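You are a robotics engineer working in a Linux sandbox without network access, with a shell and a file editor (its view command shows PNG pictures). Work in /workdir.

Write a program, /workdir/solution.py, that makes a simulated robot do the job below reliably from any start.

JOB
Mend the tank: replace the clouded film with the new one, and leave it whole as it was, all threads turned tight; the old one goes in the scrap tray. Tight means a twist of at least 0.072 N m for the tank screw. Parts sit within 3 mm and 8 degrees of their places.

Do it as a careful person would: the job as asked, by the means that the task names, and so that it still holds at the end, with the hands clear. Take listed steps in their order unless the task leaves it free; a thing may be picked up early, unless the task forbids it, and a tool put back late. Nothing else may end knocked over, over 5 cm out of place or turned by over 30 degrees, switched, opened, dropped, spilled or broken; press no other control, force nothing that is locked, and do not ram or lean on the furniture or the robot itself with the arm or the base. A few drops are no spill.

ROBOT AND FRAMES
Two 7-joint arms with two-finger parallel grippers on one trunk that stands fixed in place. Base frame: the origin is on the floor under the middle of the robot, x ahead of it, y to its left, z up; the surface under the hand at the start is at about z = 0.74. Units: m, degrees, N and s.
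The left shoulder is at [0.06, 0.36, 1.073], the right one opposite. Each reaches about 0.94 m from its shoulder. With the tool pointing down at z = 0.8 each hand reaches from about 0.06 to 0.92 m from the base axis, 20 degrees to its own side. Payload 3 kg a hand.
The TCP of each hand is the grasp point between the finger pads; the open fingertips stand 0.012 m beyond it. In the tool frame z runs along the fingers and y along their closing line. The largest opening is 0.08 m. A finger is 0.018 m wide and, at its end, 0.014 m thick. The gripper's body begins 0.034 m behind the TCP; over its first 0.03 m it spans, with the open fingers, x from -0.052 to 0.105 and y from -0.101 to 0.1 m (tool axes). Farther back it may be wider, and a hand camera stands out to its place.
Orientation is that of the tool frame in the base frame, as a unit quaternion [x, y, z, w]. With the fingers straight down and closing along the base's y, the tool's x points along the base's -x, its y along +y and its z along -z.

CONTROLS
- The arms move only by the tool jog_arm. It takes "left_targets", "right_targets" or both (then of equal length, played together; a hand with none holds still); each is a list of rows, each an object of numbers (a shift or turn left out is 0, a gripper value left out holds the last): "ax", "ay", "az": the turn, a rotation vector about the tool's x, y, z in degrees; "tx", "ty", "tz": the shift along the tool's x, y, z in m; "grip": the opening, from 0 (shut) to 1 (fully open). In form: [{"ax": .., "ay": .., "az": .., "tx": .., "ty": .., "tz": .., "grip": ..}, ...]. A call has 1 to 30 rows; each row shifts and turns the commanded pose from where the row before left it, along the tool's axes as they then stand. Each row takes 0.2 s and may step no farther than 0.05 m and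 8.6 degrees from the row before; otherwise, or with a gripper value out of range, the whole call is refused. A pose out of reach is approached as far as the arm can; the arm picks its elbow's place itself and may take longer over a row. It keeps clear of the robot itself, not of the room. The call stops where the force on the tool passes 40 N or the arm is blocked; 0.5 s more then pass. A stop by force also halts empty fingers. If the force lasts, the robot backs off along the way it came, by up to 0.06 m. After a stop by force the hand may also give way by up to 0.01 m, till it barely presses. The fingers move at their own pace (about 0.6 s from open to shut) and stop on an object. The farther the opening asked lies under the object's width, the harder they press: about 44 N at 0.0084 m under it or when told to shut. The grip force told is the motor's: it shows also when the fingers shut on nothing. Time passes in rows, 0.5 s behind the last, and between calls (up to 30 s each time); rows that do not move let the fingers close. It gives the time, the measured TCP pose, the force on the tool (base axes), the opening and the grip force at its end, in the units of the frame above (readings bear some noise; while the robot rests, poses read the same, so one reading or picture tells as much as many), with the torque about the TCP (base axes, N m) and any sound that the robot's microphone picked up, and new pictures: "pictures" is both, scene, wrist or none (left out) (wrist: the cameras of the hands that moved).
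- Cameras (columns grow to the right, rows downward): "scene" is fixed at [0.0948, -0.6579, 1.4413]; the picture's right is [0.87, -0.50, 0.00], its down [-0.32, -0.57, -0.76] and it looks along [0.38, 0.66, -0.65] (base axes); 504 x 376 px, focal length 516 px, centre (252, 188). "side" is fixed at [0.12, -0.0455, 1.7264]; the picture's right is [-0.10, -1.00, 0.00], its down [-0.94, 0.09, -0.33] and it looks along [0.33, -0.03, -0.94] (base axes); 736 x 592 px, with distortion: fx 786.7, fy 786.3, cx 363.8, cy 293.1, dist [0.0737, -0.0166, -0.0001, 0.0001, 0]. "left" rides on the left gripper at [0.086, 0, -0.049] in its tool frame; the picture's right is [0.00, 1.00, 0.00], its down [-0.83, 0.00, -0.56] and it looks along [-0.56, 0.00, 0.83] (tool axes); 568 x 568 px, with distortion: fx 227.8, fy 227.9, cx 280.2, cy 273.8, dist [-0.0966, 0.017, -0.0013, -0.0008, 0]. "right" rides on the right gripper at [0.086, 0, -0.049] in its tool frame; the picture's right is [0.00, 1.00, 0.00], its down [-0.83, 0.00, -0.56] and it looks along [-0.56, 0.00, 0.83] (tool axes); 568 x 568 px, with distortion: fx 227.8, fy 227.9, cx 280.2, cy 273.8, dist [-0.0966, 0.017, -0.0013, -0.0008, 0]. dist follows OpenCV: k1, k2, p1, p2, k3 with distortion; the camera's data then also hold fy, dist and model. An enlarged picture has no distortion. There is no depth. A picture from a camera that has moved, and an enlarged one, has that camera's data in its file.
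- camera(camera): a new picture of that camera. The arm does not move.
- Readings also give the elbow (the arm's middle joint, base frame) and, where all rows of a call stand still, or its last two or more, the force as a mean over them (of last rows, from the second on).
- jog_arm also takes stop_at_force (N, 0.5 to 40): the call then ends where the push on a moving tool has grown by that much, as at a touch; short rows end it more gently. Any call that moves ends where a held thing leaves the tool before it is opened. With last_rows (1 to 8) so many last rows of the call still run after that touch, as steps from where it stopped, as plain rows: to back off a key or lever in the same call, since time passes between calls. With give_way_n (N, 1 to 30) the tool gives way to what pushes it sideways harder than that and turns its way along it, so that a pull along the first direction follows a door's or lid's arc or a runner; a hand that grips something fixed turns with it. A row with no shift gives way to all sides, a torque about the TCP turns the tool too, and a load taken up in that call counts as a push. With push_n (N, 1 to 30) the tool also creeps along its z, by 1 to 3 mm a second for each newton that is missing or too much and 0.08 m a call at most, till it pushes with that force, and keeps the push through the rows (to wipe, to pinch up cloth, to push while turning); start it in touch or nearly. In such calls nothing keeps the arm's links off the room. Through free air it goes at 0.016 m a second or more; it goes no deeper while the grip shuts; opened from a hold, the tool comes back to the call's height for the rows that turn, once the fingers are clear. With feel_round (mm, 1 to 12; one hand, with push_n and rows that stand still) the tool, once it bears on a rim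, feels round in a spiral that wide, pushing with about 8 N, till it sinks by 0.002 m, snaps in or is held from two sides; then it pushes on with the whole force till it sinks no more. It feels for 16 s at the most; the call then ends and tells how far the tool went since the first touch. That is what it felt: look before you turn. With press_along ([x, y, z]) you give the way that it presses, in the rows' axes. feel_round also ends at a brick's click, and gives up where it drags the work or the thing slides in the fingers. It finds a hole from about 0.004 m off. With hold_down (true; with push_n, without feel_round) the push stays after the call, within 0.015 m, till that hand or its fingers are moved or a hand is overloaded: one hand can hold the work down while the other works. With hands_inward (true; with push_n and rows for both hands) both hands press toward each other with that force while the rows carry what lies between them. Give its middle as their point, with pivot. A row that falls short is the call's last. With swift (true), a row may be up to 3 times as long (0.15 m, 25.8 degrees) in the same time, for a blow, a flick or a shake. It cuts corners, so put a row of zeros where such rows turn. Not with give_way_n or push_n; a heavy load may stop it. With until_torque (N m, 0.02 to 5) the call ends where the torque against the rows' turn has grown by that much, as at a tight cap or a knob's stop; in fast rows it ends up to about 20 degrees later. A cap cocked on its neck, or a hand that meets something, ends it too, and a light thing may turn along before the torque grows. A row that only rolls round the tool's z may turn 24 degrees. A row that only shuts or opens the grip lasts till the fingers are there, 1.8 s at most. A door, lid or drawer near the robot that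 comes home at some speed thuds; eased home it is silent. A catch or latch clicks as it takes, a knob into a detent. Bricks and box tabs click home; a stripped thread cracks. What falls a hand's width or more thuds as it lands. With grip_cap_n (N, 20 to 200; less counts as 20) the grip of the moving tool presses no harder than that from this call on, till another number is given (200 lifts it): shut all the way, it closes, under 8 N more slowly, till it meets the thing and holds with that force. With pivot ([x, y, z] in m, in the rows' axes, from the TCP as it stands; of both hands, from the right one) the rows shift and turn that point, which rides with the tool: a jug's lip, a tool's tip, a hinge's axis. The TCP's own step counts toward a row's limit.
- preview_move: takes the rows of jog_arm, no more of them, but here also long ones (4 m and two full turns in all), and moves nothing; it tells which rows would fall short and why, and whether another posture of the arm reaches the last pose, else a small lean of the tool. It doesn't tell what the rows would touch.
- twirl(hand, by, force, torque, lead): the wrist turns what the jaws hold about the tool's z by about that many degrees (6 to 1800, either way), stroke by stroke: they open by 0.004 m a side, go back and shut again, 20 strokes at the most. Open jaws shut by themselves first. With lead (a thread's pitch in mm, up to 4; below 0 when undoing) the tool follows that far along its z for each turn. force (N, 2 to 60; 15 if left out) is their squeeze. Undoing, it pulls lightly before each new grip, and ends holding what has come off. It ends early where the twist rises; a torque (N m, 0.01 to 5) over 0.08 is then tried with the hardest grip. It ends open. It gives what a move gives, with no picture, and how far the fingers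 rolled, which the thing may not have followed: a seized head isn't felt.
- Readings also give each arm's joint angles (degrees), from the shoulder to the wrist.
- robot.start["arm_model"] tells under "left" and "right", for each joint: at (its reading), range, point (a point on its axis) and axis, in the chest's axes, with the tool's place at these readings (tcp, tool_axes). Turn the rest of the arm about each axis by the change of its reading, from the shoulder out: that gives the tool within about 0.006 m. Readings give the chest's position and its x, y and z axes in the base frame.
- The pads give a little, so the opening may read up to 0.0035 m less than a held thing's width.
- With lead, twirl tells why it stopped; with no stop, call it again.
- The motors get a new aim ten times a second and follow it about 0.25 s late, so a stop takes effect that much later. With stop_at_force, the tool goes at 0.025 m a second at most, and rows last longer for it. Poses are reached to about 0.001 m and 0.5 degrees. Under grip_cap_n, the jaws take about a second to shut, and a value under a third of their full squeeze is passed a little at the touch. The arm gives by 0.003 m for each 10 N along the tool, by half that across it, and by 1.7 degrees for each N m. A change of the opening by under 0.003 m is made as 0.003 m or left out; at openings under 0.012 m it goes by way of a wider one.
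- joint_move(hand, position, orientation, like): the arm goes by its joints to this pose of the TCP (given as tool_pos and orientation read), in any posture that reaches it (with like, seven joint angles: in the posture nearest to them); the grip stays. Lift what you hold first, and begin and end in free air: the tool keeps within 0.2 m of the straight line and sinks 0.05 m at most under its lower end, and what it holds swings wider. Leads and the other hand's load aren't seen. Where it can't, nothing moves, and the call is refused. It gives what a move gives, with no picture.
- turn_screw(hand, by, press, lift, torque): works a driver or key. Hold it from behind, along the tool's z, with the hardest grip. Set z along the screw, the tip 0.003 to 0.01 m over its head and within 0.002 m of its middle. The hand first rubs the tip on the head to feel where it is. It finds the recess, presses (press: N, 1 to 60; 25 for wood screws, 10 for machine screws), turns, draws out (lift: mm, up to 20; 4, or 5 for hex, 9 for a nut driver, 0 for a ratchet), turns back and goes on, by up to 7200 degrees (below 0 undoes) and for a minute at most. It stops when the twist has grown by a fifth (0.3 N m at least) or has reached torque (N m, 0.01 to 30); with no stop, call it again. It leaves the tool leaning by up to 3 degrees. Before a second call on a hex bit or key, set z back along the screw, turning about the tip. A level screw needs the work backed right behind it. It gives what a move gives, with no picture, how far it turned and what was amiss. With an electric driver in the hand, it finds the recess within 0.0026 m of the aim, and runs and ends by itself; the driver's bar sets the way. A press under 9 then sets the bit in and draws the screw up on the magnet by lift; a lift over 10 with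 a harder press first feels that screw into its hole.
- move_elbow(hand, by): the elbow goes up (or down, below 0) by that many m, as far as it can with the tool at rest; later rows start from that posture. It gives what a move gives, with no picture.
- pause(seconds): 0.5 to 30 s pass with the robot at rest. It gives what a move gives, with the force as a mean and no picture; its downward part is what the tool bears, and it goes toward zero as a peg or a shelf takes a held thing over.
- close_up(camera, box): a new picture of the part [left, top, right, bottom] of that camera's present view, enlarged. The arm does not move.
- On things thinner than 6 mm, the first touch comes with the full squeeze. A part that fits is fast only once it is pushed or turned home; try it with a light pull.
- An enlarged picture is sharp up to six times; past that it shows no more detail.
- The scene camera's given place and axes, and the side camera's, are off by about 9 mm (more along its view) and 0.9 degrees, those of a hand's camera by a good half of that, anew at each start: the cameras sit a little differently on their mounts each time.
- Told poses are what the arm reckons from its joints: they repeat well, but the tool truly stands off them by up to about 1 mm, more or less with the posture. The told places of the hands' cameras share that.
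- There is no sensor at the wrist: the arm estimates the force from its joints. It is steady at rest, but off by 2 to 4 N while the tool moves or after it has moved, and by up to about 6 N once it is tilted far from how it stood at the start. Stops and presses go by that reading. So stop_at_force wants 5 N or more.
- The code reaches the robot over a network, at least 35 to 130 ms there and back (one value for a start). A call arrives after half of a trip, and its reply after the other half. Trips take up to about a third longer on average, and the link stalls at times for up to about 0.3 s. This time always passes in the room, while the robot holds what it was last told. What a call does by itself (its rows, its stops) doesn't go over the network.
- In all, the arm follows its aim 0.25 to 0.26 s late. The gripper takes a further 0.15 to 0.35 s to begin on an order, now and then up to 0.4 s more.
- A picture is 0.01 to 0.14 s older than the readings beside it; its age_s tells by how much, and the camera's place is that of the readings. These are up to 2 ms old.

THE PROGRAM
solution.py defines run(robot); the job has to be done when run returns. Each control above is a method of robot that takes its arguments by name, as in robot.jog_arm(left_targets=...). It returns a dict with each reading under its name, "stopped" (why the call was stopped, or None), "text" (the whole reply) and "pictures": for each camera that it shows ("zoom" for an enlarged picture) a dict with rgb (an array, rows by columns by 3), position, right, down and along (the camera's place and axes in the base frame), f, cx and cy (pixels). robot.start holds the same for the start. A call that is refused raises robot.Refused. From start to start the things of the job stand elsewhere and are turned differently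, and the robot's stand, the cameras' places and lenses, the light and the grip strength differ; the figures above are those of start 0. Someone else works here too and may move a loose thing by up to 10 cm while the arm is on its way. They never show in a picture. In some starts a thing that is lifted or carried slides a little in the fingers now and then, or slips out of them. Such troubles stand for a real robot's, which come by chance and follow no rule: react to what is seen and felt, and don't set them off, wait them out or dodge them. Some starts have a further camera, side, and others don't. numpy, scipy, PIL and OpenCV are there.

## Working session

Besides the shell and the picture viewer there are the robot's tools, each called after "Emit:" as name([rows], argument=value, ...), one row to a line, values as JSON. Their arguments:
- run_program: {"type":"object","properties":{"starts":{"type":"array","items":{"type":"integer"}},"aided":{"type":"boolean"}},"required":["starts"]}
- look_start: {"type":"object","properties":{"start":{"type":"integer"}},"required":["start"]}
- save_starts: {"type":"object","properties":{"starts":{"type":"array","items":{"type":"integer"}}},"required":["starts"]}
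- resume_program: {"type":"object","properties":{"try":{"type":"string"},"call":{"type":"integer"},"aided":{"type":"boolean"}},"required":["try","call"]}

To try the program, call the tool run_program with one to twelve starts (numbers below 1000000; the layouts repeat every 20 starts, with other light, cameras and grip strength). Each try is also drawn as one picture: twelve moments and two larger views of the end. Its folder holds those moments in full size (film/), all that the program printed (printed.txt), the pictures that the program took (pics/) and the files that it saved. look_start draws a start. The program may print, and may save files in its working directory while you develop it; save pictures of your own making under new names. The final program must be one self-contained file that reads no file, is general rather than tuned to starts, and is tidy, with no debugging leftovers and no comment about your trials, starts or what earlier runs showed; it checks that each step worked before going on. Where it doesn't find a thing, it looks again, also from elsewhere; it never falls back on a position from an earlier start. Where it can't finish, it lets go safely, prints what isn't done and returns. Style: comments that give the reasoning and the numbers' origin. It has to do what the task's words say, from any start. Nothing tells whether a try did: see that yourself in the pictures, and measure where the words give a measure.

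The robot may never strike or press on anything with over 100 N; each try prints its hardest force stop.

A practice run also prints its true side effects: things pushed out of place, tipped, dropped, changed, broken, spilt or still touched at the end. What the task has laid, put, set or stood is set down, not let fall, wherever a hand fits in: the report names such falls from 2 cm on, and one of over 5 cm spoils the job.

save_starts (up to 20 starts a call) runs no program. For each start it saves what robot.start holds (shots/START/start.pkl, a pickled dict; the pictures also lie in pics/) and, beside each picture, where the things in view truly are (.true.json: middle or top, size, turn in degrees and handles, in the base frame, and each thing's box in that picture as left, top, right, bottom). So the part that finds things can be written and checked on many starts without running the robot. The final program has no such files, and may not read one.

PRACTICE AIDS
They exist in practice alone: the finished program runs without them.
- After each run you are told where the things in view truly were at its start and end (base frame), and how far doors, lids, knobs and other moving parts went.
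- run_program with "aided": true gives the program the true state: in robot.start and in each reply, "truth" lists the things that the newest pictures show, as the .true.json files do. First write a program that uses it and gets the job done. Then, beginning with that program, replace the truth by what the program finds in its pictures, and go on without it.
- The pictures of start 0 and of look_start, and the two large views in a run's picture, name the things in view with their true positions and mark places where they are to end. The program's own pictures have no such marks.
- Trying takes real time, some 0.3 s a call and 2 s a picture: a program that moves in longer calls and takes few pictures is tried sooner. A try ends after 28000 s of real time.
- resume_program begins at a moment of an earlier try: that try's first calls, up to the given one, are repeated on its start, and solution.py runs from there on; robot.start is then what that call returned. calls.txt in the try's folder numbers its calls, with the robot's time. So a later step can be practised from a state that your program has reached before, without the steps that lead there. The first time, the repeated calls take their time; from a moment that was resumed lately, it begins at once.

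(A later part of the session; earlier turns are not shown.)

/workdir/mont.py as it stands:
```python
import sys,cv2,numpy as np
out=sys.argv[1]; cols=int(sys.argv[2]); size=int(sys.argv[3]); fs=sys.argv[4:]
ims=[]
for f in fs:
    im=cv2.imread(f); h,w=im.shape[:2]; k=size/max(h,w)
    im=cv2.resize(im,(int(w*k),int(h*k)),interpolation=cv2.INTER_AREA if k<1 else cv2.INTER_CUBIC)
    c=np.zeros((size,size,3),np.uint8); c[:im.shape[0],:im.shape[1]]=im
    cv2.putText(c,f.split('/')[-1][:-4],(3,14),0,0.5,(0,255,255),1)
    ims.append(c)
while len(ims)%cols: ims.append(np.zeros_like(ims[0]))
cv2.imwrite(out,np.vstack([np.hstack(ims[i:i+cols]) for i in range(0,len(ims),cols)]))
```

```bash
cd /workdir && cat dev/p2_fit.py dev/p3_find.py
```

```text
# ---------------------------------------------------------------------------
# Pictures, and fitting a part's edges to them
# ---------------------------------------------------------------------------
class View:
    """A picture from a hand camera; `mount` corrects the camera's told pose."""

    def __init__(self, picture, mount=None, opening=0.08):
        self.rgb = np.asarray(picture['rgb'], np.float32)
        axes = np.column_stack([picture[k] for k in ('right', 'down', 'along')])
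        self.told = pose(picture['position'], Rotation.from_matrix(axes).as_matrix())
        self.tool = self.told @ inv(CAMERA)
        self.mount = np.eye(4) if mount is None else mount
        self.opening = opening
        self.focal = np.array([picture['f'], picture.get('fy', picture['f'])], float)
        self.centre = np.array([picture['cx'], picture['cy']], float)
        self.dist = picture.get('dist')

    @property
    def eye(self):
        return self.told @ self.mount

    def project(self, points):
        q = carry(inv(self.eye), points)
        x, y = (q[..., i] / np.maximum(q[..., 2], 1e-3) for i in (0, 1))
        if self.dist is not None:
            k1, k2, p1, p2, k3 = self.dist
            r2 = np.minimum(x * x + y * y, 4.0)
            g = 1 + r2 * (k1 + r2 * (k2 + r2 * k3))
            x, y = (x * g + 2 * p1 * x * y + p2 * (r2 + 2 * x * x),
                    y * g + p1 * (r2 + 2 * y * y) + 2 * p2 * x * y)
        return np.stack([x, y], -1) * self.focal + self.centre

    def shows(self, points, margin=3):
        """Which points lie in the picture and are not hidden by the hand itself."""
        u = self.project(points)
        size = np.array(self.rgb.shape[1::-1])
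        seen = ((u > margin) & (u < size - 1 - margin)).all(-1)
        eye = carry(inv(self.tool), self.eye[:3, 3])
        ray = carry(inv(self.tool), points) - eye
        seen &= ray[..., 2] > -0.35 * ray[..., 0]          # the gripper's body hides flatter rays
        ray = np.where(np.abs(ray) < 1e-9, 1e-9, ray)
        for side in (-1, 1):                               # each finger as two boxes: pad and shank
            for z0, z1, y0, y1 in ((-0.012, TIP + MM, -MM, 0.016), (-0.04, -0.008, 0.002, 0.03)):
                a = (np.array([-0.011, side * (self.opening / 2 + y0), z0]) - eye) / ray
                b = (np.array([0.011, side * (self.opening / 2 + y1), z1]) - eye) / ray
                enter, leave = np.minimum(a, b).max(-1), np.maximum(a, b).min(-1)
                seen &= (enter > leave) | (enter > 1)
        return seen

    def colours(self, pixels):
        u = np.asarray(pixels, np.float32)
        return cv2.remap(self.rgb, u[..., 0], u[..., 1], cv2.INTER_LINEAR, borderMode=cv2.BORDER_REPLICATE)


def blueness(rgb):
    """Logarithms of channel ratios hardly change between light and shade."""
    r, g, b = np.moveaxis(np.log(rgb + 8), -1, 0)
    return np.minimum(b - r, 2.5 * (b - g))


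def greenness(rgb):
    r, g, b = np.moveaxis(np.log(rgb + 8), -1, 0)
    return np.minimum(g - r, g - b)


def redness(rgb):
    r, g, b = np.moveaxis(np.log(rgb + 8), -1, 0)
    return r - g - np.maximum(g - b, 0)


def orangeness(rgb):
    r, g, b = np.moveaxis(np.log(rgb + 8), -1, 0)
    return np.minimum(r - g, 2 * (g - b))


def darkness(rgb):
    return -np.log(rgb.max(-1) + 8)


class Edges:
    """Points along a part's edges, each with its direction and the normals of its two faces.

    With a `hue`, only the outline counts, and only where that hue lies on its inner side."""

    def __init__(self, hue=None):
        self.hue = hue
        self.rows = []

    def line(self, a, b, face1, face2, weight=1.0, keep=None):
        a, b = np.array(a, float), np.array(b, float)
        length = np.linalg.norm(b - a)
        count = max(2, int(length / (2.5 * MM)))
        for s in np.linspace(1.5 * MM, length - 1.5 * MM, count) / length:
            p = a + s * (b - a)
            if keep is None or keep(p):
                self.rows.append([*p, *(b - a) / length, *face1, *face2, weight])

    def rectangle(self, half, z, up=1, inward=False, keep=None):
        c = corners(*half, z)
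        for i, out in enumerate(([0, 1, 0], [-1, 0, 0], [0, -1, 0], [1, 0, 0])):
            self.line(c[i], c[(i + 1) % 4], (0, 0, up), np.array(out) * (-1 if inward else 1), keep=keep)

    def circle(self, xy, radius, z, inward=False, weight=1.0):
        for a in np.linspace(0, 2 * np.pi, 12, endpoint=False):
            out = np.array([np.cos(a), np.sin(a), 0])
            self.rows.append([*(np.array([*xy, z]) + radius * out), -out[1], out[0], 0,
                              0, 0, 1, *(-out if inward else out), weight])


def ring_outline():
    """The blue ring against its background: safe from far off, but a millimetre rough."""
    model = Edges(blueness)
    for z, up in ((0, 1), (1 * MM - RING_H, -1)):          # the shaded foot of its sides shows no blue
        model.rectangle((HALF_L, HALF_W), z, up)
        model.rectangle(WINDOW, z, up, inward=True)
    return model


def frame_edges():
    """The top face of the ring or the body.  Its edges are crisp even in the hand's shadow."""
    model = Edges()
    bevel = 0.15 * MM
    model.rectangle((HALF_L - bevel, HALF_W - bevel), 0)
    model.rectangle(np.add(WINDOW, bevel), 0, inward=True)
    return model


def tray_outline():
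    model = Edges(redness)

    def straight(p):
        return (np.abs(p[:2]) < np.subtract(TRAY_HALF, 15 * MM)).any()
    for z, up in ((0, 1), (-TRAY_H, -1)):
        model.rectangle(TRAY_HALF, z, up, keep=straight)
    return model


def strip_edges():
    model = Edges()
    model.rectangle(STRIP_HALF, 0)
    for xy in SOCKET_XY:                                   # screws may hide these
        model.circle(xy, SOCKET_R, 0, inward=True, weight=0.5)
    return model


def film_edges():
    model = Edges()

    def beside_tab(p):
        return abs(p[1]) > TAB_HALF_W + 4 * MM
    # Against the dark body, the frame's foot stands out more than its top edge and would pass for it.
    for z, up in ((0, 1), (-FILM_H, -1)):
        model.rectangle((HALF_L, HALF_W), z, up, keep=beside_tab)
    model.rectangle(WINDOW, 0, inward=True)
    for xy in SCREW_XY + PIN_XY:                           # few points, but no other edge looks like them
        model.circle(xy, HOLE_R, 0, inward=True, weight=2.0)
    for end in (-1, 1):                                    # the top of each tab
        for out in (-1, 1):
            x = end * TAB_X + out * TAB_T / 2
            model.line((x, -TAB_HALF_W, TAB_TOP), (x, TAB_HALF_W, TAB_TOP), (0, 0, 1), (out, 0, 0))
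            model.line((end * (HALF_L + 2 * MM), out * TAB_HALF_W, 0), (end * (TAB_X - 2 * MM), out * TAB_HALF_W, 0),
                       (0, 0, 1), (0, out, 0))
    return model


def edge_profiles(view, model, M, reach):
    """Edge strength across each visible model point, out to `reach` (m) on both sides.

    Returns the strengths, their spacing in pixels, how each point's offset changes with
    a nudge of the pose, the points' weights and their pixels per metre."""
    rows = np.array(model.rows)
    local, along, face1, face2, weight = rows[:, :3], rows[:, 3:6], rows[:, 6:9], rows[:, 9:12], rows[:, 12]
    sight = carry(inv(M), view.eye[:3, 3]) - local
    front1, front2 = (sight * face1).sum(1) > 0, (sight * face2).sum(1) > 0
    use = (front1 != front2) if model.hue else (front1 | front2)
    use &= view.shows(carry(M, local))
    if use.sum() < 25:
        return None
    local, along, outward, weight = local[use], along[use], (face1 + face2)[use], weight[use]
    u = view.project(carry(M, local))
    step = 1e-5

    def slope(shift):
        return (view.project(carry(M, local + step * shift)) - u) / step
    tangent = slope(along)
    scale = np.linalg.norm(tangent, axis=1)
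    tangent /= scale[:, None]
    normal = tangent[:, ::-1] * [1, -1]
    normal *= np.sign((slope(outward) * normal).sum(1) + 1e-12)[:, None]
    moves = list(np.eye(3)) + [np.cross(axis, local) for axis in np.eye(3)]
    jacobian = np.column_stack([(slope(m) * normal).sum(1) for m in moves])
    spacing = np.maximum(0.5, reach * scale / 40)
    offsets = np.arange(-48, 49)[None, :, None] * spacing[:, None, None]
    line = u[:, None] + offsets * normal[:, None]
    rgb = np.mean([view.colours(line + (k * 0.4 * MM * scale[:, None] * tangent)[:, None]) for k in range(-2, 3)], 0)
    # The square root evens out the contrast in light and shade; colour counts double,
    # since a grey frame can be as bright as the wood under it.
    root = np.sqrt(rgb + 4)
    grey = root.mean(-1, keepdims=True)
    strength = np.linalg.norm(gaussian_filter1d(grey + 2 * (root - grey), 1.8, axis=1, order=1), axis=-1)
    if model.hue:
        hue = gaussian_filter1d(model.hue(rgb), 1.5, axis=1)
        strength *= np.clip((np.roll(hue, 5, 1) - np.roll(hue, -5, 1)) / 0.25, 0, 1)
    strength = strength[:, 8:-8]
    strength /= strength.max(1, keepdims=True) * 0.5 + strength + 0.06
    return strength, spacing, jacobian, weight, scale


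def peaks_of(strength, spacing):
    """The four strongest edges of each profile: offsets in pixels, and strengths."""
    left, mid, right = strength[:, :-2], strength[:, 1:-1], strength[:, 2:]
    height = np.where((mid > left) & (mid >= right) & (mid > 0.2), mid, 0)
    best = np.argsort(-height, 1)[:, :4]
    left, mid, right, height = (np.take_along_axis(a, best, 1) for a in (left, mid, right, height))
    place = best + 1 - strength.shape[1] // 2 + np.clip(0.5 * (right - left) / (2 * mid - left - right + 1e-9), -1, 1)
    return place * spacing[:, None], height


def fit_edges(view, model, M, reach, prior):
    """The pose near M that best lays the model's edges on edges in the picture.

    `prior` says how far off M may be, along and about its axes (m, rad).
    Returns the pose and the share of the visible points that lie on an edge."""
    random = np.random.default_rng(0)
    share = 0.0
    for search in (reach, max(reach / 3, 1.5 * MM), 1.2 * MM):
        profiles = edge_profiles(view, model, M, search)
        if profiles is None:
            return M, 0.0
        strength, spacing, jacobian, weight, scale = profiles
        place, height = peaks_of(strength, spacing)
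        J = jacobian * prior
        width = np.maximum(np.maximum(0.8, spacing * 1.2), 0.2 * MM * scale)

        def match(steps, widen):
            miss = (place[None] - (steps @ J.T)[:, :, None]) / (widen * width[None, :, None])
            return height[None] * np.exp(-0.5 * miss ** 2)

        def merit(steps, widen):
            return match(steps, widen).max(2) @ weight - 0.5 * (steps ** 2).sum(1)

        def polish(step):
            for widen in (2.5, 2, 1.5, 1.5, 1, 1, 1):
                m = match(step[None], widen)[0]
                target = np.take_along_axis(place, m.argmax(1)[:, None], 1)[:, 0]
                w = m.max(1) * weight / width ** 2
                step = np.linalg.solve(J.T @ (J * w[:, None]) + np.eye(6), J.T @ (w * target))
            return step
        # Shadows and the faces' lower edges run beside the true ones, so poses are first
        # drawn from random picks of edge points, and only the best few are polished.
        steps = np.zeros((1, 6))
        if search > 1.2 * MM:
            pick = random.integers(len(J), size=(1500, 7))
            which = (height[pick] ** 2 * random.random((1500, 7, 4)) ** 2).argmax(2)
            A = J[pick] * (height[pick, which] > 0)[..., None] / width[pick][..., None]
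            b = place[pick, which] / width[pick]
            At = A.transpose(0, 2, 1)
            drawn = np.linalg.solve(At @ A + np.eye(6), At @ b[..., None])[..., 0]
            steps = np.vstack([steps, drawn[np.argsort(-merit(drawn, 2))[:12]]])
        steps = np.array([polish(s) for s in steps])
        step = steps[merit(steps, 1).argmax()]
        share = float(np.average(match(step[None], 1)[0].max(1) > 0.2, weights=weight))
        M = M @ nudge(step * prior)
    return M, share


def solve_mount(views, ring_poses):
    """The camera's true mount and the ring's pose, from fits made in several hand poses.

    Each fit gives the ring as seen from the camera; the right mount makes them all agree."""
    seen = [inv(v.eye) @ M for v, M in zip(views, ring_poses)]

    def misses(x):
        mount, ring = nudge(x[:6]), ring_poses[0] @ nudge(x[6:])
        apart = [carry(v.told @ mount @ s, corners()) - carry(ring, corners()) for v, s in zip(views, seen)]
        # The mount is off by about 6 mm and 0.5 degrees, told poses by some 0.3 mm, and the
        # ring lies about as high as the table makes it.
        return np.r_[np.ravel(apart) / (0.3 * MM), x[:3] / (6 * MM), x[3:6] / np.radians(0.7),
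                     (ring[2, 3] - BODY_TOP - FILM_H - RING_H) / (4 * MM)]
    result = least_squares(misses, np.zeros(12), x_scale=0.01, loss='soft_l1', f_scale=2.0)
    spread = np.sqrt(np.mean(result.fun[:-7] ** 2)) * 0.3 * MM
    return nudge(result.x[:6]), ring_poses[0] @ nudge(result.x[6:]), spread


# ---------------------------------------------------------------------------
# Finding the parts by their colour, roughly, anywhere in a picture
# ---------------------------------------------------------------------------
CELL = 3 * MM


def plan(view, z, centre=(0.5, 0.0), half=(0.4, 0.65)):
    """The picture laid out on the level plane at height z: points, colours, and which are seen."""
    x, y = (c + np.arange(-h, h, CELL) for c, h in zip(centre, half))
    points = np.stack(np.meshgrid(x, y, [z], indexing='ij'), -1)[:, :, 0]
    return points, view.colours(view.project(points)), view.shows(points)


def find_shape(view, hue, ramp, z, half, window=None):
    """Level poses of a coloured rectangle or frame: the best match, if there is a fair one.

    `ramp` runs from surely another colour to surely this one.  The colour must fill the
    shape and end at its edge, which rules out the leaflet's smaller drawings."""
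    points, rgb, seen = plan(view, z)
    mask = (np.interp(hue(rgb), ramp, (0, 1)) * seen).astype(np.float32)
    band = 15 * MM
    size = int(np.hypot(half[0] + band, half[1] + band) / CELL) + 1
    grid = np.stack(np.mgrid[-size:size + 1, -size:size + 1], -1) * CELL
    best, found = 0.25, []
    for turn in range(0, 180, 3):
        local = np.abs(grid @ rot('z', turn)[:2, :2])
        shape = (local < half).all(-1)
        if window:
            shape &= (local > window).any(-1)
        around = (local < np.add(half, band)).all(-1) & ~shape
        kernel = (shape / shape.sum() - around / around.sum()).astype(np.float32)
        score = cv2.filter2D(mask, -1, kernel, borderType=cv2.BORDER_CONSTANT)
        at = np.unravel_index(score.argmax(), score.shape)
        if score[at] > best:
            best, found = score[at], [pose(points[at], rot('z', turn))]
    return found


def find_tabs(view, hue, thresholds, z):
    """Level poses of a film, from pairs of coloured spots as far apart as its tabs; likeliest first."""
    points, rgb, seen = plan(view, z + TAB_TOP / 2)
    value = hue(rgb)
    spots = []
    for threshold in thresholds:           # one tab may lie in the light and one in the shade
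        count, labels, stats, _ = cv2.connectedComponentsWithStats(((value > threshold) & seen).astype(np.uint8))
        for label in range(1, count):
            # A tab covers 26 x 18 mm; seen at a slant, its upright hides part of that or adds to it.
            area = stats[label, cv2.CC_STAT_AREA] * CELL ** 2
            if 120 * MM ** 2 < area < 1300 * MM ** 2 and stats[label, 2:4].max() * CELL < 55 * MM:
                spot = labels == label
                middle = points[spot].mean(0)
                if all(np.linalg.norm(middle - other) > 15 * MM for other, _ in spots):
                    spots.append((middle, area * (np.median(value[spot]) - thresholds[0] + 0.05)))
    pairs = []
    for (a, mass_a), (b, mass_b) in combinations(spots, 2):
        miss = abs(np.linalg.norm(a - b) - 2 * (TAB_X - 4 * MM))
        if miss < 30 * MM:
            M = pose((*(a + b)[:2] / 2, z), rot('z', np.degrees(np.arctan2(*(a - b)[1::-1]))))
            pairs.append((min(mass_a, mass_b) / (miss + 15 * MM), M))
    return [M for _, M in sorted(pairs, key=lambda p: -p[0])][:3]


def find_strip(view):
    """The level pose of the screw strip, from four dark spots in a row with none between them."""
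    points, rgb, seen = plan(view, BOARD_Z + STRIP_H, view.tool[:2, 3], (0.2, 0.2))
    spots = cv2.morphologyEx(darkness(rgb), cv2.MORPH_TOPHAT, np.ones((7, 7))) * seen      # under 21 mm wide
    near_spot = cv2.dilate(spots, np.ones((3, 3)))
    between = np.mean([SOCKET_XY[1:], SOCKET_XY[:-1]], 0)
    best, found = 0.25, []
    for turn in range(0, 180, 3):
        def sample(image, places):
            return [np.roll(image, -np.round(rot('z', turn)[:2, :2] @ xy / CELL).astype(int), (0, 1)) for xy in places]
        score = np.min(sample(near_spot, SOCKET_XY), 0) - np.max(sample(spots, between), 0)
        at = np.unravel_index(score.argmax(), score.shape)
        if score[at] > best:
            best, found = score[at], [pose(points[at], rot('z', turn))]
    return found


class Part:
    """How to recognise a part, and how to hold it.

    `spot` gives rough poses from a picture; `grips` are poses of the hand in the part's
    frame, which close on `width` and come down with the fingers `gape` apart."""

    def __init__(self, name, spot, edges, outline=None, grips=(), width=0.0, gape=0.0, thickness=FILM_H):
        self.name, self.spot, self.edges, self.outline = name, spot, edges, outline
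        self.grips, self.width, self.gape, self.thickness = grips, width, gape, thickness
        self.points = np.array(edges.rows)[:, :3]

    def fit(self, view, M, off, resting=False):
        """The part's pose and the share of its edges found, if M is at most `off` (m) wrong.

        A part that has been `resting` since it was seen at M can only have slid."""
        shift, turn = 0.6 * off, np.radians(0.4 * off / MM)            # a turn that moves its ends about as much
        slack = np.array([shift, shift, shift, turn, turn, turn])
        if resting:
            slack[2:5] = 0.1 * MM, 0.002, 0.002
        elif not self.grips:                # what is never lifted keeps its height, lest a shadow pass for its edge
            slack[2:5] = 0.7 * MM, 0.002, 0.002
        if self.outline and off > 5 * MM:
            M, _ = fit_edges(view, self.outline, M, off, slack)
            off, slack = 3 * MM, np.minimum(slack, [2 * MM] * 3 + [0.02] * 3)
        return fit_edges(view, self.edges, M, off, slack)


# The colour limits lie between the parts' hues and those of the wood and the cloth around them.
BODY = Part('tank body', lambda view: find_shape(view, darkness, (-4.8, -4.3), BODY_TOP, (HALF_L, HALF_W), WINDOW),
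            frame_edges())
TRAY = Part('scrap tray', lambda view: find_shape(view, redness, (0.25, 0.45), BOARD_Z + TRAY_H, TRAY_HALF),
            tray_outline())
STRIP = Part('screw strip', find_strip, strip_edges())
# The ring is held across the middle of a long side, the fingertips 2.5 mm over its foot.
RING = Part('clamp ring', lambda view: find_shape(view, blueness, (-0.15, 0.25), BODY_TOP, (HALF_L, HALF_W), WINDOW),
            frame_edges(), ring_outline(), [upright((0, 47 * MM, TIP - 5.5 * MM), 180)], 18 * MM, 30 * MM, RING_H)
# The tray is only 14 mm longer than a film, so the old one is held by the sides of a tab.
OLD_FILM = Part('clouded film', lambda view: find_tabs(view, orangeness, (0.3, 0.37, 0.44, 0.51), BODY_TOP - 10 * MM),
                film_edges(), None, [upright((-99.5 * MM, 0, TIP - 2.5 * MM), 180)], 2 * TAB_HALF_W, 40 * MM)
# The new one is held by a tab's faces, which sets it square to the hand.  With a gape
# of 12 mm, the inner finger stays 2.5 mm clear of the pin.
NEW_FILM = Part('new film', lambda view: find_tabs(view, greenness, (0.03, 0.1, 0.2), BODY_TOP - 15 * MM),
                film_edges(), None, [upright((TAB_X, 0, TIP + 1.5 * MM), yaw) for yaw in (-90, 90)], TAB_T, 12 * MM)
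```

```bash
cd /workdir && cat dev/p3b_screw.py dev/dbg.py dev/x22.py dev/tcp.py; cat runs/056_start205/printed.txt | cut -c1-200 | head -30; echo ----; cat runs/056_start204/printed.txt | cut -c1-200 | head -30
```

```text
# ---------------------------------------------------------------------------
# Seeing a screw.  Its frame has the origin in the middle of the head, and z toward the tip.
# ---------------------------------------------------------------------------
def screw_outline():
    """Points of a screw's outline: depth along its axis, radius, angle from the side that faces
    the camera, whether on a rim, which end has to face the camera (1 head, -1 tip), and weight."""
    rows = []
    for degrees in range(-172, 180, 15):
        angle, away = np.radians(degrees), abs(degrees)
        rows.append((-2 * MM, 3.62 * MM, angle, 1, away > 90, 1))              # the head's top
        rows.append((-2 * MM, 2.82 * MM, angle, 1, 1, 1))                      # its recess
        rows.append((SCREW_TIP, 1.55 * MM, angle, 1, -(away > 60), 0.7))       # the stub at the tip
        if away < 135:
            rows.append((2.35 * MM, 4.2 * MM, angle, 1, -(away > 90), 0.7))    # the head's foot
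        if 35 < away < 90:
            rows.append((15.9 * MM, 2.47 * MM, angle, 1, 0, 1))                # the thread's end
    for angle in (-np.pi / 2, np.pi / 2):
        rows += [(d * MM, 4.2 * MM, angle, 0, 0, 0.7) for d in (-1, 0, 1, 1.7)]
        rows += [(d * MM, 2.47 * MM, angle, 0, 0, 1) for d in np.arange(5, 15.6, 0.75)]
        rows += [(d * MM, 2.47 * MM, angle, 0, 0, -1) for d in np.arange(18, 21.1, 0.75)]      # no edge goes on here
    return np.array(rows, float)


SCREW_OUTLINE = screw_outline()


def unit(v):
    return v / np.linalg.norm(v, axis=-1, keepdims=True)


def sample(image, pixels):
    return cv2.remap(image, pixels.astype(np.float32), None, cv2.INTER_LINEAR)


def edge_tensor(view, point, blur):
    """A picture's squared colour gradients xx, xy and yy, after a blur that measures `blur` (m) at the point."""
    blur *= view.focal[0] / np.linalg.norm(point - view.eye[:3, 3])
    root = np.sqrt(view.rgb + 4)
    grey = root.mean(-1, keepdims=True)
    image = cv2.GaussianBlur(grey + 2 * (root - grey), (0, 0), blur)
    gy, gx = np.multiply(np.gradient(image, axis=(0, 1)), blur, dtype=np.float32)
    return np.dstack([(gx * gx).sum(-1), (gx * gy).sum(-1), (gy * gy).sum(-1)])


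def edge_along(tensor, tx, ty):
    """From -0.2 where no edge runs along the direction, to 0.8 where a strong one does."""
    xx, xy, yy = np.moveaxis(tensor, -1, 0)
    across = np.maximum(xx * ty * ty - 2 * xy * tx * ty + yy * tx * tx, 0)
    edge = np.maximum(np.sqrt(across) - np.sqrt(np.maximum(xx + yy - across, 0)), 0)
    return edge / (edge + 0.35) - 0.2


def screw_scores(view, tensor, heads, axes, length=np.inf):
    """How well screws at these places and with these axes match the picture's edges.

    Only `length` of a screw is looked for, from the middle of its head on."""
    depth, radius, angle, rim, end, weight = SCREW_OUTLINE[SCREW_OUTLINE[:, 0] < length].T
    sight = unit(view.eye[:3, 3] - heads)
    side = unit(np.cross(axes, sight) + 1e-9)
    frame = np.stack([axes, np.cross(side, axes), side], 1)
    points = heads[:, None] + np.column_stack([depth, radius * np.cos(angle), radius * np.sin(angle)]) @ frame
    along = np.column_stack([1 - rim, -rim * np.sin(angle), rim * np.cos(angle)]) @ frame
    u = view.project(points)
    tangent = np.moveaxis(unit(view.project(points + 0.1 * MM * along) - u + 1e-9), -1, 0)
    edge = edge_along(sample(tensor, u), *tangent)
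    head_on = -(axes * sight).sum(1)[:, None]
    shown = (end == 0) | (end * head_on > 0.1)
    # The head hides those points of the shank whose line of sight passes through its foot.
    slant = np.sqrt(1 - np.clip(head_on, 0.05, 1) ** 2) / np.clip(head_on, 0.05, 1)
    passes = np.hypot(radius * np.cos(angle) + (depth - 2.35 * MM) * slant, radius * np.sin(angle))
    shown &= (depth < 3 * MM) | (passes > 4.4 * MM)
    return (edge * shown) @ weight / 100


def fit_screw(view, heads, axes, slack, length=np.inf):
    """The screw that best matches a close-up, from many guesses: its head, axis and score.

    Every round tries random changes and drops the worse half of the guesses.  The distance
    from the camera shows only in the screw's size; `slack` (m) is how far off it may be."""
    random = np.random.default_rng(0)
    middle, eye = heads.mean(0), view.eye[:3, 3]
    distance, sight = np.linalg.norm(middle - eye), unit(middle - eye)
    rounds = (1, 1), (1, 6), (1, 12), (0.8, 25), (0.6, 50), (0.45, 100), (0.3, 150), (0.2, 150), (0.1, 150)
    for stride, tries in rounds:
        tensor = edge_tensor(view, middle, (0.08 + 0.25 * stride) * MM)
        noise = stride * random.normal(size=(len(heads), tries, 7))
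        noise[:, 0] = 0
        heads = (heads[:, None] + 0.35 * MM * noise[..., :3] + 1.5 * MM * noise[..., 6:] * sight).reshape(-1, 3)
        axes = unit(axes[:, None] + np.radians(3) * noise[..., 3:6]).reshape(-1, 3)
        scores = screw_scores(view, tensor, heads, axes, length)
        merit = (scores - 0.004 * ((np.linalg.norm(heads - eye, axis=1) - distance) / slack) ** 2).reshape(-1, tries)
        best = merit.argmax(1) + tries * np.arange(len(merit))
        best = best[np.argsort(-merit.max(1))[:max(len(merit) // 2, 4)]]
        heads, axes, score = heads[best], axes[best], scores[best[0]]
    return heads[0], axes[0], score


def held_screw(view):
    """The pose in the hand of a screw held by its head, which can swing about the closing line; or None."""
    x, swing = (a.ravel() for a in np.meshgrid(np.arange(-6, 6.1, 0.75) * MM, np.radians(np.arange(-100, 101, 8))))
    heads = carry(view.tool, np.column_stack([x, 0 * x, 0 * x + HEAD_IN_HAND]))
    axes = np.column_stack([np.sin(swing), 0 * x, np.cos(swing)]) @ view.tool[:3, :3].T
    head, axis, score = fit_screw(view, heads, axes, 1.5 * MM)
    x, y, z = axis @ view.tool[:3, :3]
    held = pose(carry(inv(view.tool), head), Rotation.from_euler('xy', (-np.arcsin(y), np.arctan2(x, z))).as_matrix())
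    dbg_screw(view, head, axis, score, held)  #DBG
    return held if score > 0.25 else None                  # true fits score 0.35 to 0.65


def square(half, step):
    """Level offsets on a grid."""
    steps = np.arange(-half, half + step / 2, step)
    return np.stack(np.meshgrid(steps, steps, [0.0]), -1).reshape(-1, 3)


def at_height(view, points, z):
    """The points that look the same from the camera, but lie at height z."""
    eye = view.eye[:3, 3]
    return eye + (points - eye) * ((z - eye[2]) / (points[..., 2] - eye[2]))[..., None]


def standing_screw(view, mouth, depth):
    """The head of a screw that stands in a hole, its tip `depth` under the mouth; or None.

    It may lean, which takes its head up to 3 mm aside."""
    proud = SCREW_TIP - depth
    heads = mouth + (0, 0, proud) + square(3 * MM, 0.6 * MM)
    head, axis, score = fit_screw(view, heads, unit(mouth - (0, 0, depth) - heads), 1.5 * MM, proud - 1 * MM)
    dbg_screw(view, head, axis, score, mouth=mouth)  #DBG
    head = at_height(view, head, mouth[2] + proud)
    # A head scores 0.25 to 0.45.  The bare hole's rim can pass for its recess, but 5 mm or more aside.
    return head if score > 0.16 and np.linalg.norm((head - mouth)[:2]) < 4 * MM else None


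def glitter_map(view, point):
    """From 0 to 1: where fine detail fills a patch 2.5 mm wide, as on threaded metal but not at a plain edge."""
    scale = view.focal[0] / np.linalg.norm(point - view.eye[:3, 3]) * MM
    detail = np.hypot(*np.gradient(cv2.GaussianBlur(np.sqrt(view.rgb.mean(-1) + 4), (0, 0), 0.17 * scale))) * scale
    detail = cv2.medianBlur(np.clip(100 * detail, 0, 255).astype(np.uint8), 2 * int(1.25 * scale) + 1)
    grain = np.median(detail)
    return np.clip((detail - 1.5 * grain) / 60, 0, 1).astype(np.float32)


def glitter_scores(view, glitter, heads, axes):
    """How much more screws at these places would glitter, both in head and in shank, than what is around them."""
    sight = unit(view.eye[:3, 3] - heads)
    side = unit(np.cross(axes, sight) + 1e-9)
    frame = np.stack([axes, side, np.cross(sight, side)], 1)       # the last is the axis as the picture shows it

    def mean(places):
        return sample(glitter, view.project(heads[:, None] + np.array(places) * MM @ frame)).mean(1)
    head = mean([(0, s, a) for s in (-3.2, 3.2) for a in (-1, 0, 1)] + [(0, s, -2) for s in (-1.5, 1.5)])
    shank = mean([(d, s, 0) for d in (5, 8, 11, 14, 16) for s in (-1.2, 1.2)])
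    around = mean([(d, s, 0) for d in (0, 5, 10, 15) for s in (-7.5, 7.5)]
                  + [(d, s, a) for d, a in ((0, -7.5), (17, 5.5)) for s in (-3, -1, 1, 3)])
    head = np.where((axes * sight).sum(1) > 0.6, shank, head)      # the underside of a head is dull
    return np.sqrt(head * shank) - around


def free_screw(view, glitter, heads, axes):
    """The best fit from these guesses of a screw that shows whole: its merit, head and axis; or None."""
    best = np.argsort(-glitter_scores(view, glitter, heads, axes))[:300]
    head, axis, score = fit_screw(view, heads[best], axes[best], 5 * MM)
    shine = glitter_scores(view, glitter, head[None], axis[None])[0]
    dbg_free(view, head, axis, score, shine)  #DBG
    # Screws shine with 0.55 to 1.  Lettering and pins may pass too; their height gives them away later.
    return (2 * score + shine, head, axis) if shine > max(0.5, 0.76 - score) and score > 0.1 else None


def fallen_screws(view, centre):
    """The heads and axes of what looks like a fallen screw, within 45 mm of a point on the board."""
    glitter = glitter_map(view, centre)
    points = centre + square(45 * MM, CELL).reshape(31, 31, 3)
    blur = 3 * MM * view.focal[0] / np.linalg.norm(centre - view.eye[:3, 3])
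    shine = sample(cv2.GaussianBlur(glitter, (0, 0), blur), view.project(points))
    # A screw lies on its head's rim and its tip, which makes it slope by 9 degrees; or it stands on either end.
    ways = np.array([rot('z', turn) @ rot('y', 9)[:, 0] for turn in range(0, 360, 12)] + [(0, 0, -1), (0, 0, 1)])
    heights = np.r_[[4.4 * MM] * 30, SCREW_TIP, 2 * MM]
    for spot in points[(shine == cv2.dilate(shine, np.ones((7, 7)))) & (shine > 0.4)]:
        fits = []
        for floor in (BOARD_Z, BODY_TOP + FILM_H):
            middles = at_height(view, spot + square(9 * MM, 0.75 * MM)[:, None], floor + heights + 5 * MM * ways[:, 2])
            heads = (middles - 5 * MM * ways).reshape(-1, 3)
            fits.append(free_screw(view, glitter, heads, np.tile(ways, (len(middles), 1))))
        if any(fits):
            yield max(filter(None, fits), key=lambda fit: fit[0])[1:]


def meeting_point(eyes, points):
    """Where lines of sight through these points come nearest together, and how far the worst one misses."""
    across = np.array([np.eye(3) - np.outer(ray, ray) for ray in unit(np.subtract(points, eyes))])
    pulls = np.einsum('nij,nj->ni', across, eyes)
    point = np.linalg.solve(across.sum(0), pulls.sum(0))
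    return point, np.linalg.norm(across @ point - pulls, axis=1).max()
import pickle, builtins
np.set_printoptions(precision=2, suppress=True, linewidth=250)
_LOG = open('log.txt', 'w'); _N = {'pic': 0, 'call': 0, 't': 0.0, 'truth': None}
def dbg(*a):
    _LOG.write('[%d %.0f] ' % (_N['call'], _N['t']) + ' '.join(str(x) for x in a) + '\n'); _LOG.flush()
def vec(M): return np.r_[M[:3, 3] * 1000, Rotation.from_matrix(M[:3, :3]).as_rotvec(degrees=True)]
def dbg_move(h, rows, options):
    r = h.reply; P = h.pose
    err = np.r_[(P[:3, 3] - h.aim[:3, 3]) * 1000, Rotation.from_matrix(P[:3, :3] @ h.aim[:3, :3].T).as_rotvec(degrees=True)]
    ex = {k: v for k, v in r.items() if not k.startswith(('left', 'right', 'chest')) and k not in ('text', 'pictures', 'truth', 'time_s') and v is not None}
    dbg('  ', h.side[0], len(rows), options or '', 'at', P[:3, 3] * 1000, 'yaw %.0f' % h.yaw(P), 'err', err, 'F', h.reading('wrist_force'), 'M', h.reading('moment'), 'open %.1f/%.0f' % (h.opening * 1000, h.reading('grasp_force')), 'J7', h.reading('joint angles')[6], 'J1 %.0f elbow %.2f' % (h.reading('joint angles')[0], h.reading('elbow')[2]), 'JJ', np.round(h.reading('joint angles')).astype(int), 'EE', h.reading('elbow'), 'SHORT' if 'out of reach' in r['text'] else '', str(ex)[:200] if ex else '')
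def dbg_pic(h, reply):
    _N['pic'] += 1
    tr = reply.get('truth')
    if tr is not None:
        tr = tr['things'] if isinstance(tr, dict) else tr
        L = [(t['name'][:7], t['centre'], t['yaw'], t['tilt']) for t in tr if 'centre' in t and t['name'] in ('film', 'clouded film', 'blue clamp ring', 'tank screw', 'resin tank body', 'stubby screwdriver')]
        _N['raw'] = tr
        for x in L:
            if x[0] == 'stubby ':
                if x[2] != _N.get('driver'): dbg('DRIVER', x[1:])
                _N['driver'] = x[2]
        L = [x for x in L if x not in (_N['truth'] or []) and x[0] != 'stubby ']; _N['truth'] = [(t['name'][:7], t['centre'], t['yaw'], t['tilt']) for t in tr if 'tilt' in t and 'centre' in t]
        if L: dbg('      truth', str(L).replace(' ', '').replace("'", ''))
def dbg_fit(view, part, M, found, share):
    model = part.edges; model.name = part.name.replace(' ', '_')
    dbg('    fit', model.name, 'share %.2f' % share, 'pose', found[:3, 3] * 1000, 'head %.2f tilt %.2f' % (heading(found), tilt(found)), 'moved', vec(inv(M) @ found), dbg_paint(view, found))
    im = np.ascontiguousarray(view.rgb[:, :, ::-1].astype(np.uint8))
    rows = np.array(model.rows); P = carry(found, rows[:, :3])
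    sight = carry(inv(found), view.eye[:3, 3]) - rows[:, :3]
    f1, f2 = (sight * rows[:, 6:9]).sum(1) > 0, (sight * rows[:, 9:12]).sum(1) > 0
    use = ((f1 != f2) if model.hue else (f1 | f2)) & view.shows(P)
    for u in view.project(P[use]): cv2.circle(im, tuple(int(n) for n in np.round(u * 16)), 12, (0, 255, 255), -1, cv2.LINE_AA, 4)
    cv2.imwrite('fit_%03d_%s.jpg' % (_N['call'], model.name), im)
    _FITS.append(dict(index=_N['pic'] - 1, call=_N['call'], model=model.name, M=M, found=found, share=share, mount=view.mount, opening=view.opening)); pickle.dump(_FITS, open('fits.pkl', 'wb'))
_FITS = []
class Counted:
    def __init__(s, robot): s._r = robot
    def __getattr__(s, k):
        f = getattr(s._r, k)
        if k in ('start', 'Refused'): return f
        def g(**kw):
            out = f(**kw); _N['call'] += 1; _N['t'] = out.get('time_s', _N['t']); return out
        return g
def print(*a):
    dbg('PRINT', *a); builtins.print(*a)


def save(job, tag='state'):
    d = {k: v for k, v in vars(job).items() if k not in ('left', 'right', 'robot')}
    pickle.dump(dict(d, mounts=(job.left.mount, job.right.mount), aims=(job.left.aim, job.right.aim), call=_N['call']), open(tag + '.pkl', 'wb'))



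def dbg_paint(view, M):
    P = carry(M, [(x * MM, y * MM, 0) for x in range(-70, 71, 10) for y in (-47, 47) if abs(x) != 50] + [(x * MM, y * MM, 0) for x in (-79, 79) for y in range(-45, 46, 10) if abs(y) > 10])
    P = P[view.shows(P)]
    if not len(P): return ''
    c = view.colours(view.project(P)[None])[0]
    return 'paint v %.0f pic %.0f blue %.2f' % (np.median(c.max(-1)), np.median(view.rgb.max(-1)), np.median(blueness(c)))


def screw_overlay(v, head, axis):
    im = np.ascontiguousarray(v.rgb[:, :, ::-1].astype(np.uint8))
    depth, radius, angle, rim, end, weight = SCREW_OUTLINE.T
    sight = unit(v.eye[:3, 3] - head); side = unit(np.cross(axis, sight)); front = np.cross(side, axis)
    pts = head + np.column_stack([depth, radius * np.cos(angle), radius * np.sin(angle)]) @ np.stack([axis, front, side])
    shown = ((end == 0) | (end * (axis @ sight) < -0.1)) & (weight > 0)
    for u in v.project(pts[shown]): cv2.circle(im, tuple(int(n) for n in np.round(u * 16)), 14, (0, 255, 255), -1, cv2.LINE_AA, 4)
    return im
def dbg_screw(view, head, axis, score, held=None, mouth=None):
    if mouth is not None: dbg('    HOLE score %.2f' % score, 'off', (head - mouth) * 1000, 'axis', axis)
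    else: dbg('    SCREW score %.2f' % score, 'head', head * 1000, 'axis', axis, '' if held is None else 'held %s' % vec(held))
    cv2.imwrite('fit_%03d_screw.jpg' % _N['call'], screw_overlay(view, head, axis))
_SHOTS = []
def keep(v, tag, **kw):
    tr = [t for t in _N.get('raw', []) if t['name'] == 'tank screw']
    _SHOTS.append(dict(index=_N['pic'] - 1, call=_N['call'], tag=tag, mount=v.mount, opening=v.opening, truth=tr, **kw)); pickle.dump(_SHOTS, open('shots.pkl', 'wb'))
def dbg_free(view, head, axis, score, shine):
    dbg('    FREE score %.2f shine %.2f' % (score, shine), 'head', head * 1000, 'axis', axis)
    if shine > 0.5: cv2.imwrite('fit_%03d_free.jpg' % _N['call'], screw_overlay(view, head, axis))


def run(robot):
    job = resumed(robot); _N['call'] = 440
    for h in (job.left, job.right): h.aim = h.pose
    try:
        job.return_screws(); print('returned')
        job.start_screws(); job.tighten_screws(); print('done')
    except Trouble as t: print('Stopped', t)
    job.clear_hands()
"""TCP pose at each picture of a run, with its call number."""
import json,glob,os,sys,numpy as np
sys.path.insert(0,'/tmp'); import final_v2 as S
from scipy.spatial.transform import Rotation
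run,lo,hi=sys.argv[1],int(sys.argv[2]),int(sys.argv[3])
calls=[l.split() for l in open(f'/workdir/runs/{run}/calls.txt')]
pc=[c for c in calls if c[3] in ('camera','close_up')]
fs=[f for f in sorted(glob.glob(f'/workdir/runs/{run}/pics/*.json'),key=lambda f:int(os.path.basename(f).split('_')[0])) if 'true' not in f and not os.path.basename(f).startswith('000')]
assert len(fs)==len(pc),(len(fs),len(pc))
for f,c in zip(fs,pc):
    n=int(os.path.basename(f).split('_')[0])
    if lo<=n<=hi:
        d=json.load(open(f)); axes=np.column_stack([d[k] for k in ('right','down','along')])
        T=S.pose(d['position'],Rotation.from_matrix(axes).as_matrix())@S.inv(S.CAMERA)
        print('pic',n,'call',c[0],c[1],'tcp %.1f %.1f %.1f'%tuple(T[:3,3]*1000),'z-axis %.1f %.1f'%tuple(np.degrees(T[:2,2])),'yaw %.0f'%S.heading(S.pose(R=T[:3,:3]@S.DOWN)))
a screw is no longer held by its head; trying again
a screw lies badly in the fingers; trying again
a screw was held back; trying again
a screw does not swing into line; trying again
a screw does not swing into line; trying again
a screw does not swing into line; trying again
Stopped: a screw does not swing into line. Not done: take the screws out of the ring, put the clamp ring back, put the screws back, drive the screws in, tighten the screws.
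----
the clamp ring slipped or was held back; looking again
the clamp ring slipped or was held back; looking again
the clamp ring is no longer where it was; looking again
the fingers met something on their way to the clamp ring; looking again
the fingers met something on their way to the clamp ring; looking again
the fingers met something on their way to the clamp ring; looking again
Stopped: the clamp ring did not get to its place. Not done: put the clamp ring back, put the screws back, drive the screws in, tighten the screws.
```

```bash
cd /workdir && ls runs/056_start204 runs/056_start205; ls runs/056_start204/pics | tail -40; sed -n 336,420p runs/056_start204/calls.txt | cut -c1-220
```

```text
runs/056_start204:
calls.txt
film
film.png
pics
printed.txt
solution.py

runs/056_start205:
calls.txt
film
film.png
pics
printed.txt
solution.py
399_zoom.json
399_zoom.png
403_zoom.json
403_zoom.png
407_zoom.json
407_zoom.png
413_zoom.json
413_zoom.png
419_zoom.json
419_zoom.png
422_left.json
422_left.png
424_zoom.json
424_zoom.png
429_zoom.json
429_zoom.png
433_zoom.json
433_zoom.png
436_left.json
436_left.png
438_zoom.json
438_zoom.png
441_zoom.json
441_zoom.png
446_zoom.json
446_zoom.png
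454_zoom.json
454_zoom.png
458_zoom.json
458_zoom.png
462_zoom.json
462_zoom.png
470_zoom.json
470_zoom.png
473_zoom.json
473_zoom.png
478_zoom.json
478_zoom.png
487_zoom.json
487_zoom.png
336 621.9 s jog_arm
337 622.9 s pause
338 623.0 s close_up
339 625.8 s jog_arm
340 626.8 s pause
341 626.9 s close_up
342 628.2 s jog_arm
343 630.2 s jog_arm
344 631.2 s pause
345 631.3 s close_up
346 632.2 s jog_arm
347 634.2 s jog_arm
348 635.3 s jog_arm
349 636.9 s jog_arm
350 638.3 s jog_arm
351 639.0 s jog_arm
352 640.1 s pause
353 640.2 s close_up
354 642.1 s jog_arm
355 643.1 s pause
356 643.2 s close_up
357 644.2 s jog_arm
358 646.2 s jog_arm
359 647.3 s pause
360 647.4 s close_up
361 648.2 s jog_arm
362 650.2 s jog_arm
363 651.4 s jog_arm
364 654.8 s jog_arm
365 655.8 s pause
366 655.9 s close_up
367 660.1 s jog_arm
368 661.2 s jog_arm
369 662.4 s jog_arm
370 663.2 s jog_arm
371 664.3 s pause
372 664.4 s close_up
373 668.2 s jog_arm
374 669.3 s pause
375 669.4 s camera
376 670.8 s pause
377 670.9 s close_up
378 672.4 s jog_arm
379 676.5 s jog_arm
380 677.6 s pause
381 677.7 s close_up
382 678.6 s jog_arm
383 679.3 s jog_arm
384 680.5 s pause
385 680.5 s close_up
386 685.0 s jog_arm
387 686.1 s pause
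388 686.2 s camera
389 687.6 s pause
390 687.7 s close_up
391 691.4 s jog_arm
392 692.4 s pause
393 692.5 s close_up
394 693.4 s jog_arm
395 699.2 s jog_arm
396 700.0 s jog_arm
397 701.1 s pause
398 701.1 s close_up
399 702.0 s jog_arm
400 702.9 s jog_arm
401 704.3 s jog_arm
402 705.1 s jog_arm
403 705.9 s jog_arm
404 706.6 s jog_arm
405 707.7 s pause
406 707.8 s close_up
407 713.5 s jog_arm
408 714.6 s pause
409 714.7 s close_up
410 715.6 s jog_arm
411 721.4 s jog_arm
412 722.5 s pause
413 722.5 s close_up
414 723.4 s jog_arm
415 724.4 s jog_arm
416 725.7 s jog_arm
417 726.5 s jog_arm
418 727.3 s jog_arm
419 728.0 s jog_arm
420 729.1 s pause
```

```bash
cd /workdir && python dev/tcp.py 056_start204 385 500; P=runs/056_start204/pics; python mont.py v/a.png 4 440 $P/399_zoom.png $P/403_zoom.png $P/407_zoom.png $P/413_zoom.png $P/419_zoom.png $P/422_left.png $P/424_zoom.png $P/429_zoom.png $P/436_left.png $P/441_zoom.png $P/446_zoom.png $P/462_zoom.png
```

```text
pic 387 call 341 626.9 tcp 532.6 -21.1 818.2 z-axis -0.2 0.2 yaw -90
pic 391 call 345 631.3 tcp 388.4 -42.1 789.0 z-axis 0.0 0.0 yaw -90
pic 399 call 353 640.2 tcp 389.3 -41.9 823.5 z-axis -0.1 -0.3 yaw -90
pic 403 call 356 643.2 tcp 534.0 -21.0 818.2 z-axis -0.1 -0.4 yaw -91
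pic 407 call 360 647.4 tcp 388.3 -41.0 788.3 z-axis 0.2 -0.0 yaw -91
pic 413 call 366 655.9 tcp 388.5 -40.7 812.9 z-axis -0.2 0.1 yaw -91
pic 419 call 372 664.4 tcp 478.6 -28.4 862.5 z-axis 0.1 -0.1 yaw -91
pic 422 call 375 669.4 tcp 435.7 -41.6 971.1 z-axis 0.0 -0.2 yaw -0
pic 424 call 377 670.9 tcp 435.7 -41.6 971.1 z-axis 0.0 -0.2 yaw -0
pic 429 call 381 677.7 tcp 458.0 -29.6 791.4 z-axis 22.1 -0.0 yaw -91
pic 433 call 385 680.5 tcp 457.8 -29.6 831.2 z-axis 22.1 0.0 yaw -90
pic 436 call 388 686.2 tcp 504.7 -30.5 970.7 z-axis 0.0 0.1 yaw -0
pic 438 call 390 687.7 tcp 504.6 -30.5 970.7 z-axis 0.0 0.1 yaw -0
pic 441 call 393 692.5 tcp 533.6 -21.3 817.9 z-axis 0.1 0.2 yaw -91
pic 446 call 398 701.1 tcp 500.8 -32.3 790.2 z-axis 0.0 0.1 yaw 90
pic 454 call 406 707.8 tcp 502.7 -33.7 830.1 z-axis 1.2 -0.3 yaw 90
pic 458 call 409 714.7 tcp 534.0 -21.3 818.3 z-axis -0.0 -0.1 yaw -91
pic 462 call 413 722.5 tcp 500.4 -32.4 790.4 z-axis 0.2 -0.2 yaw 90
pic 470 call 421 729.2 tcp 501.5 -33.5 829.7 z-axis 1.4 -0.2 yaw 90
pic 473 call 424 736.0 tcp 534.4 -21.5 817.8 z-axis -0.1 0.1 yaw -91
pic 478 call 429 744.6 tcp 500.8 -31.9 790.1 z-axis 0.3 0.2 yaw 90
pic 487 call 437 752.1 tcp 501.2 -32.7 830.4 z-axis 1.5 0.1 yaw 91
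```

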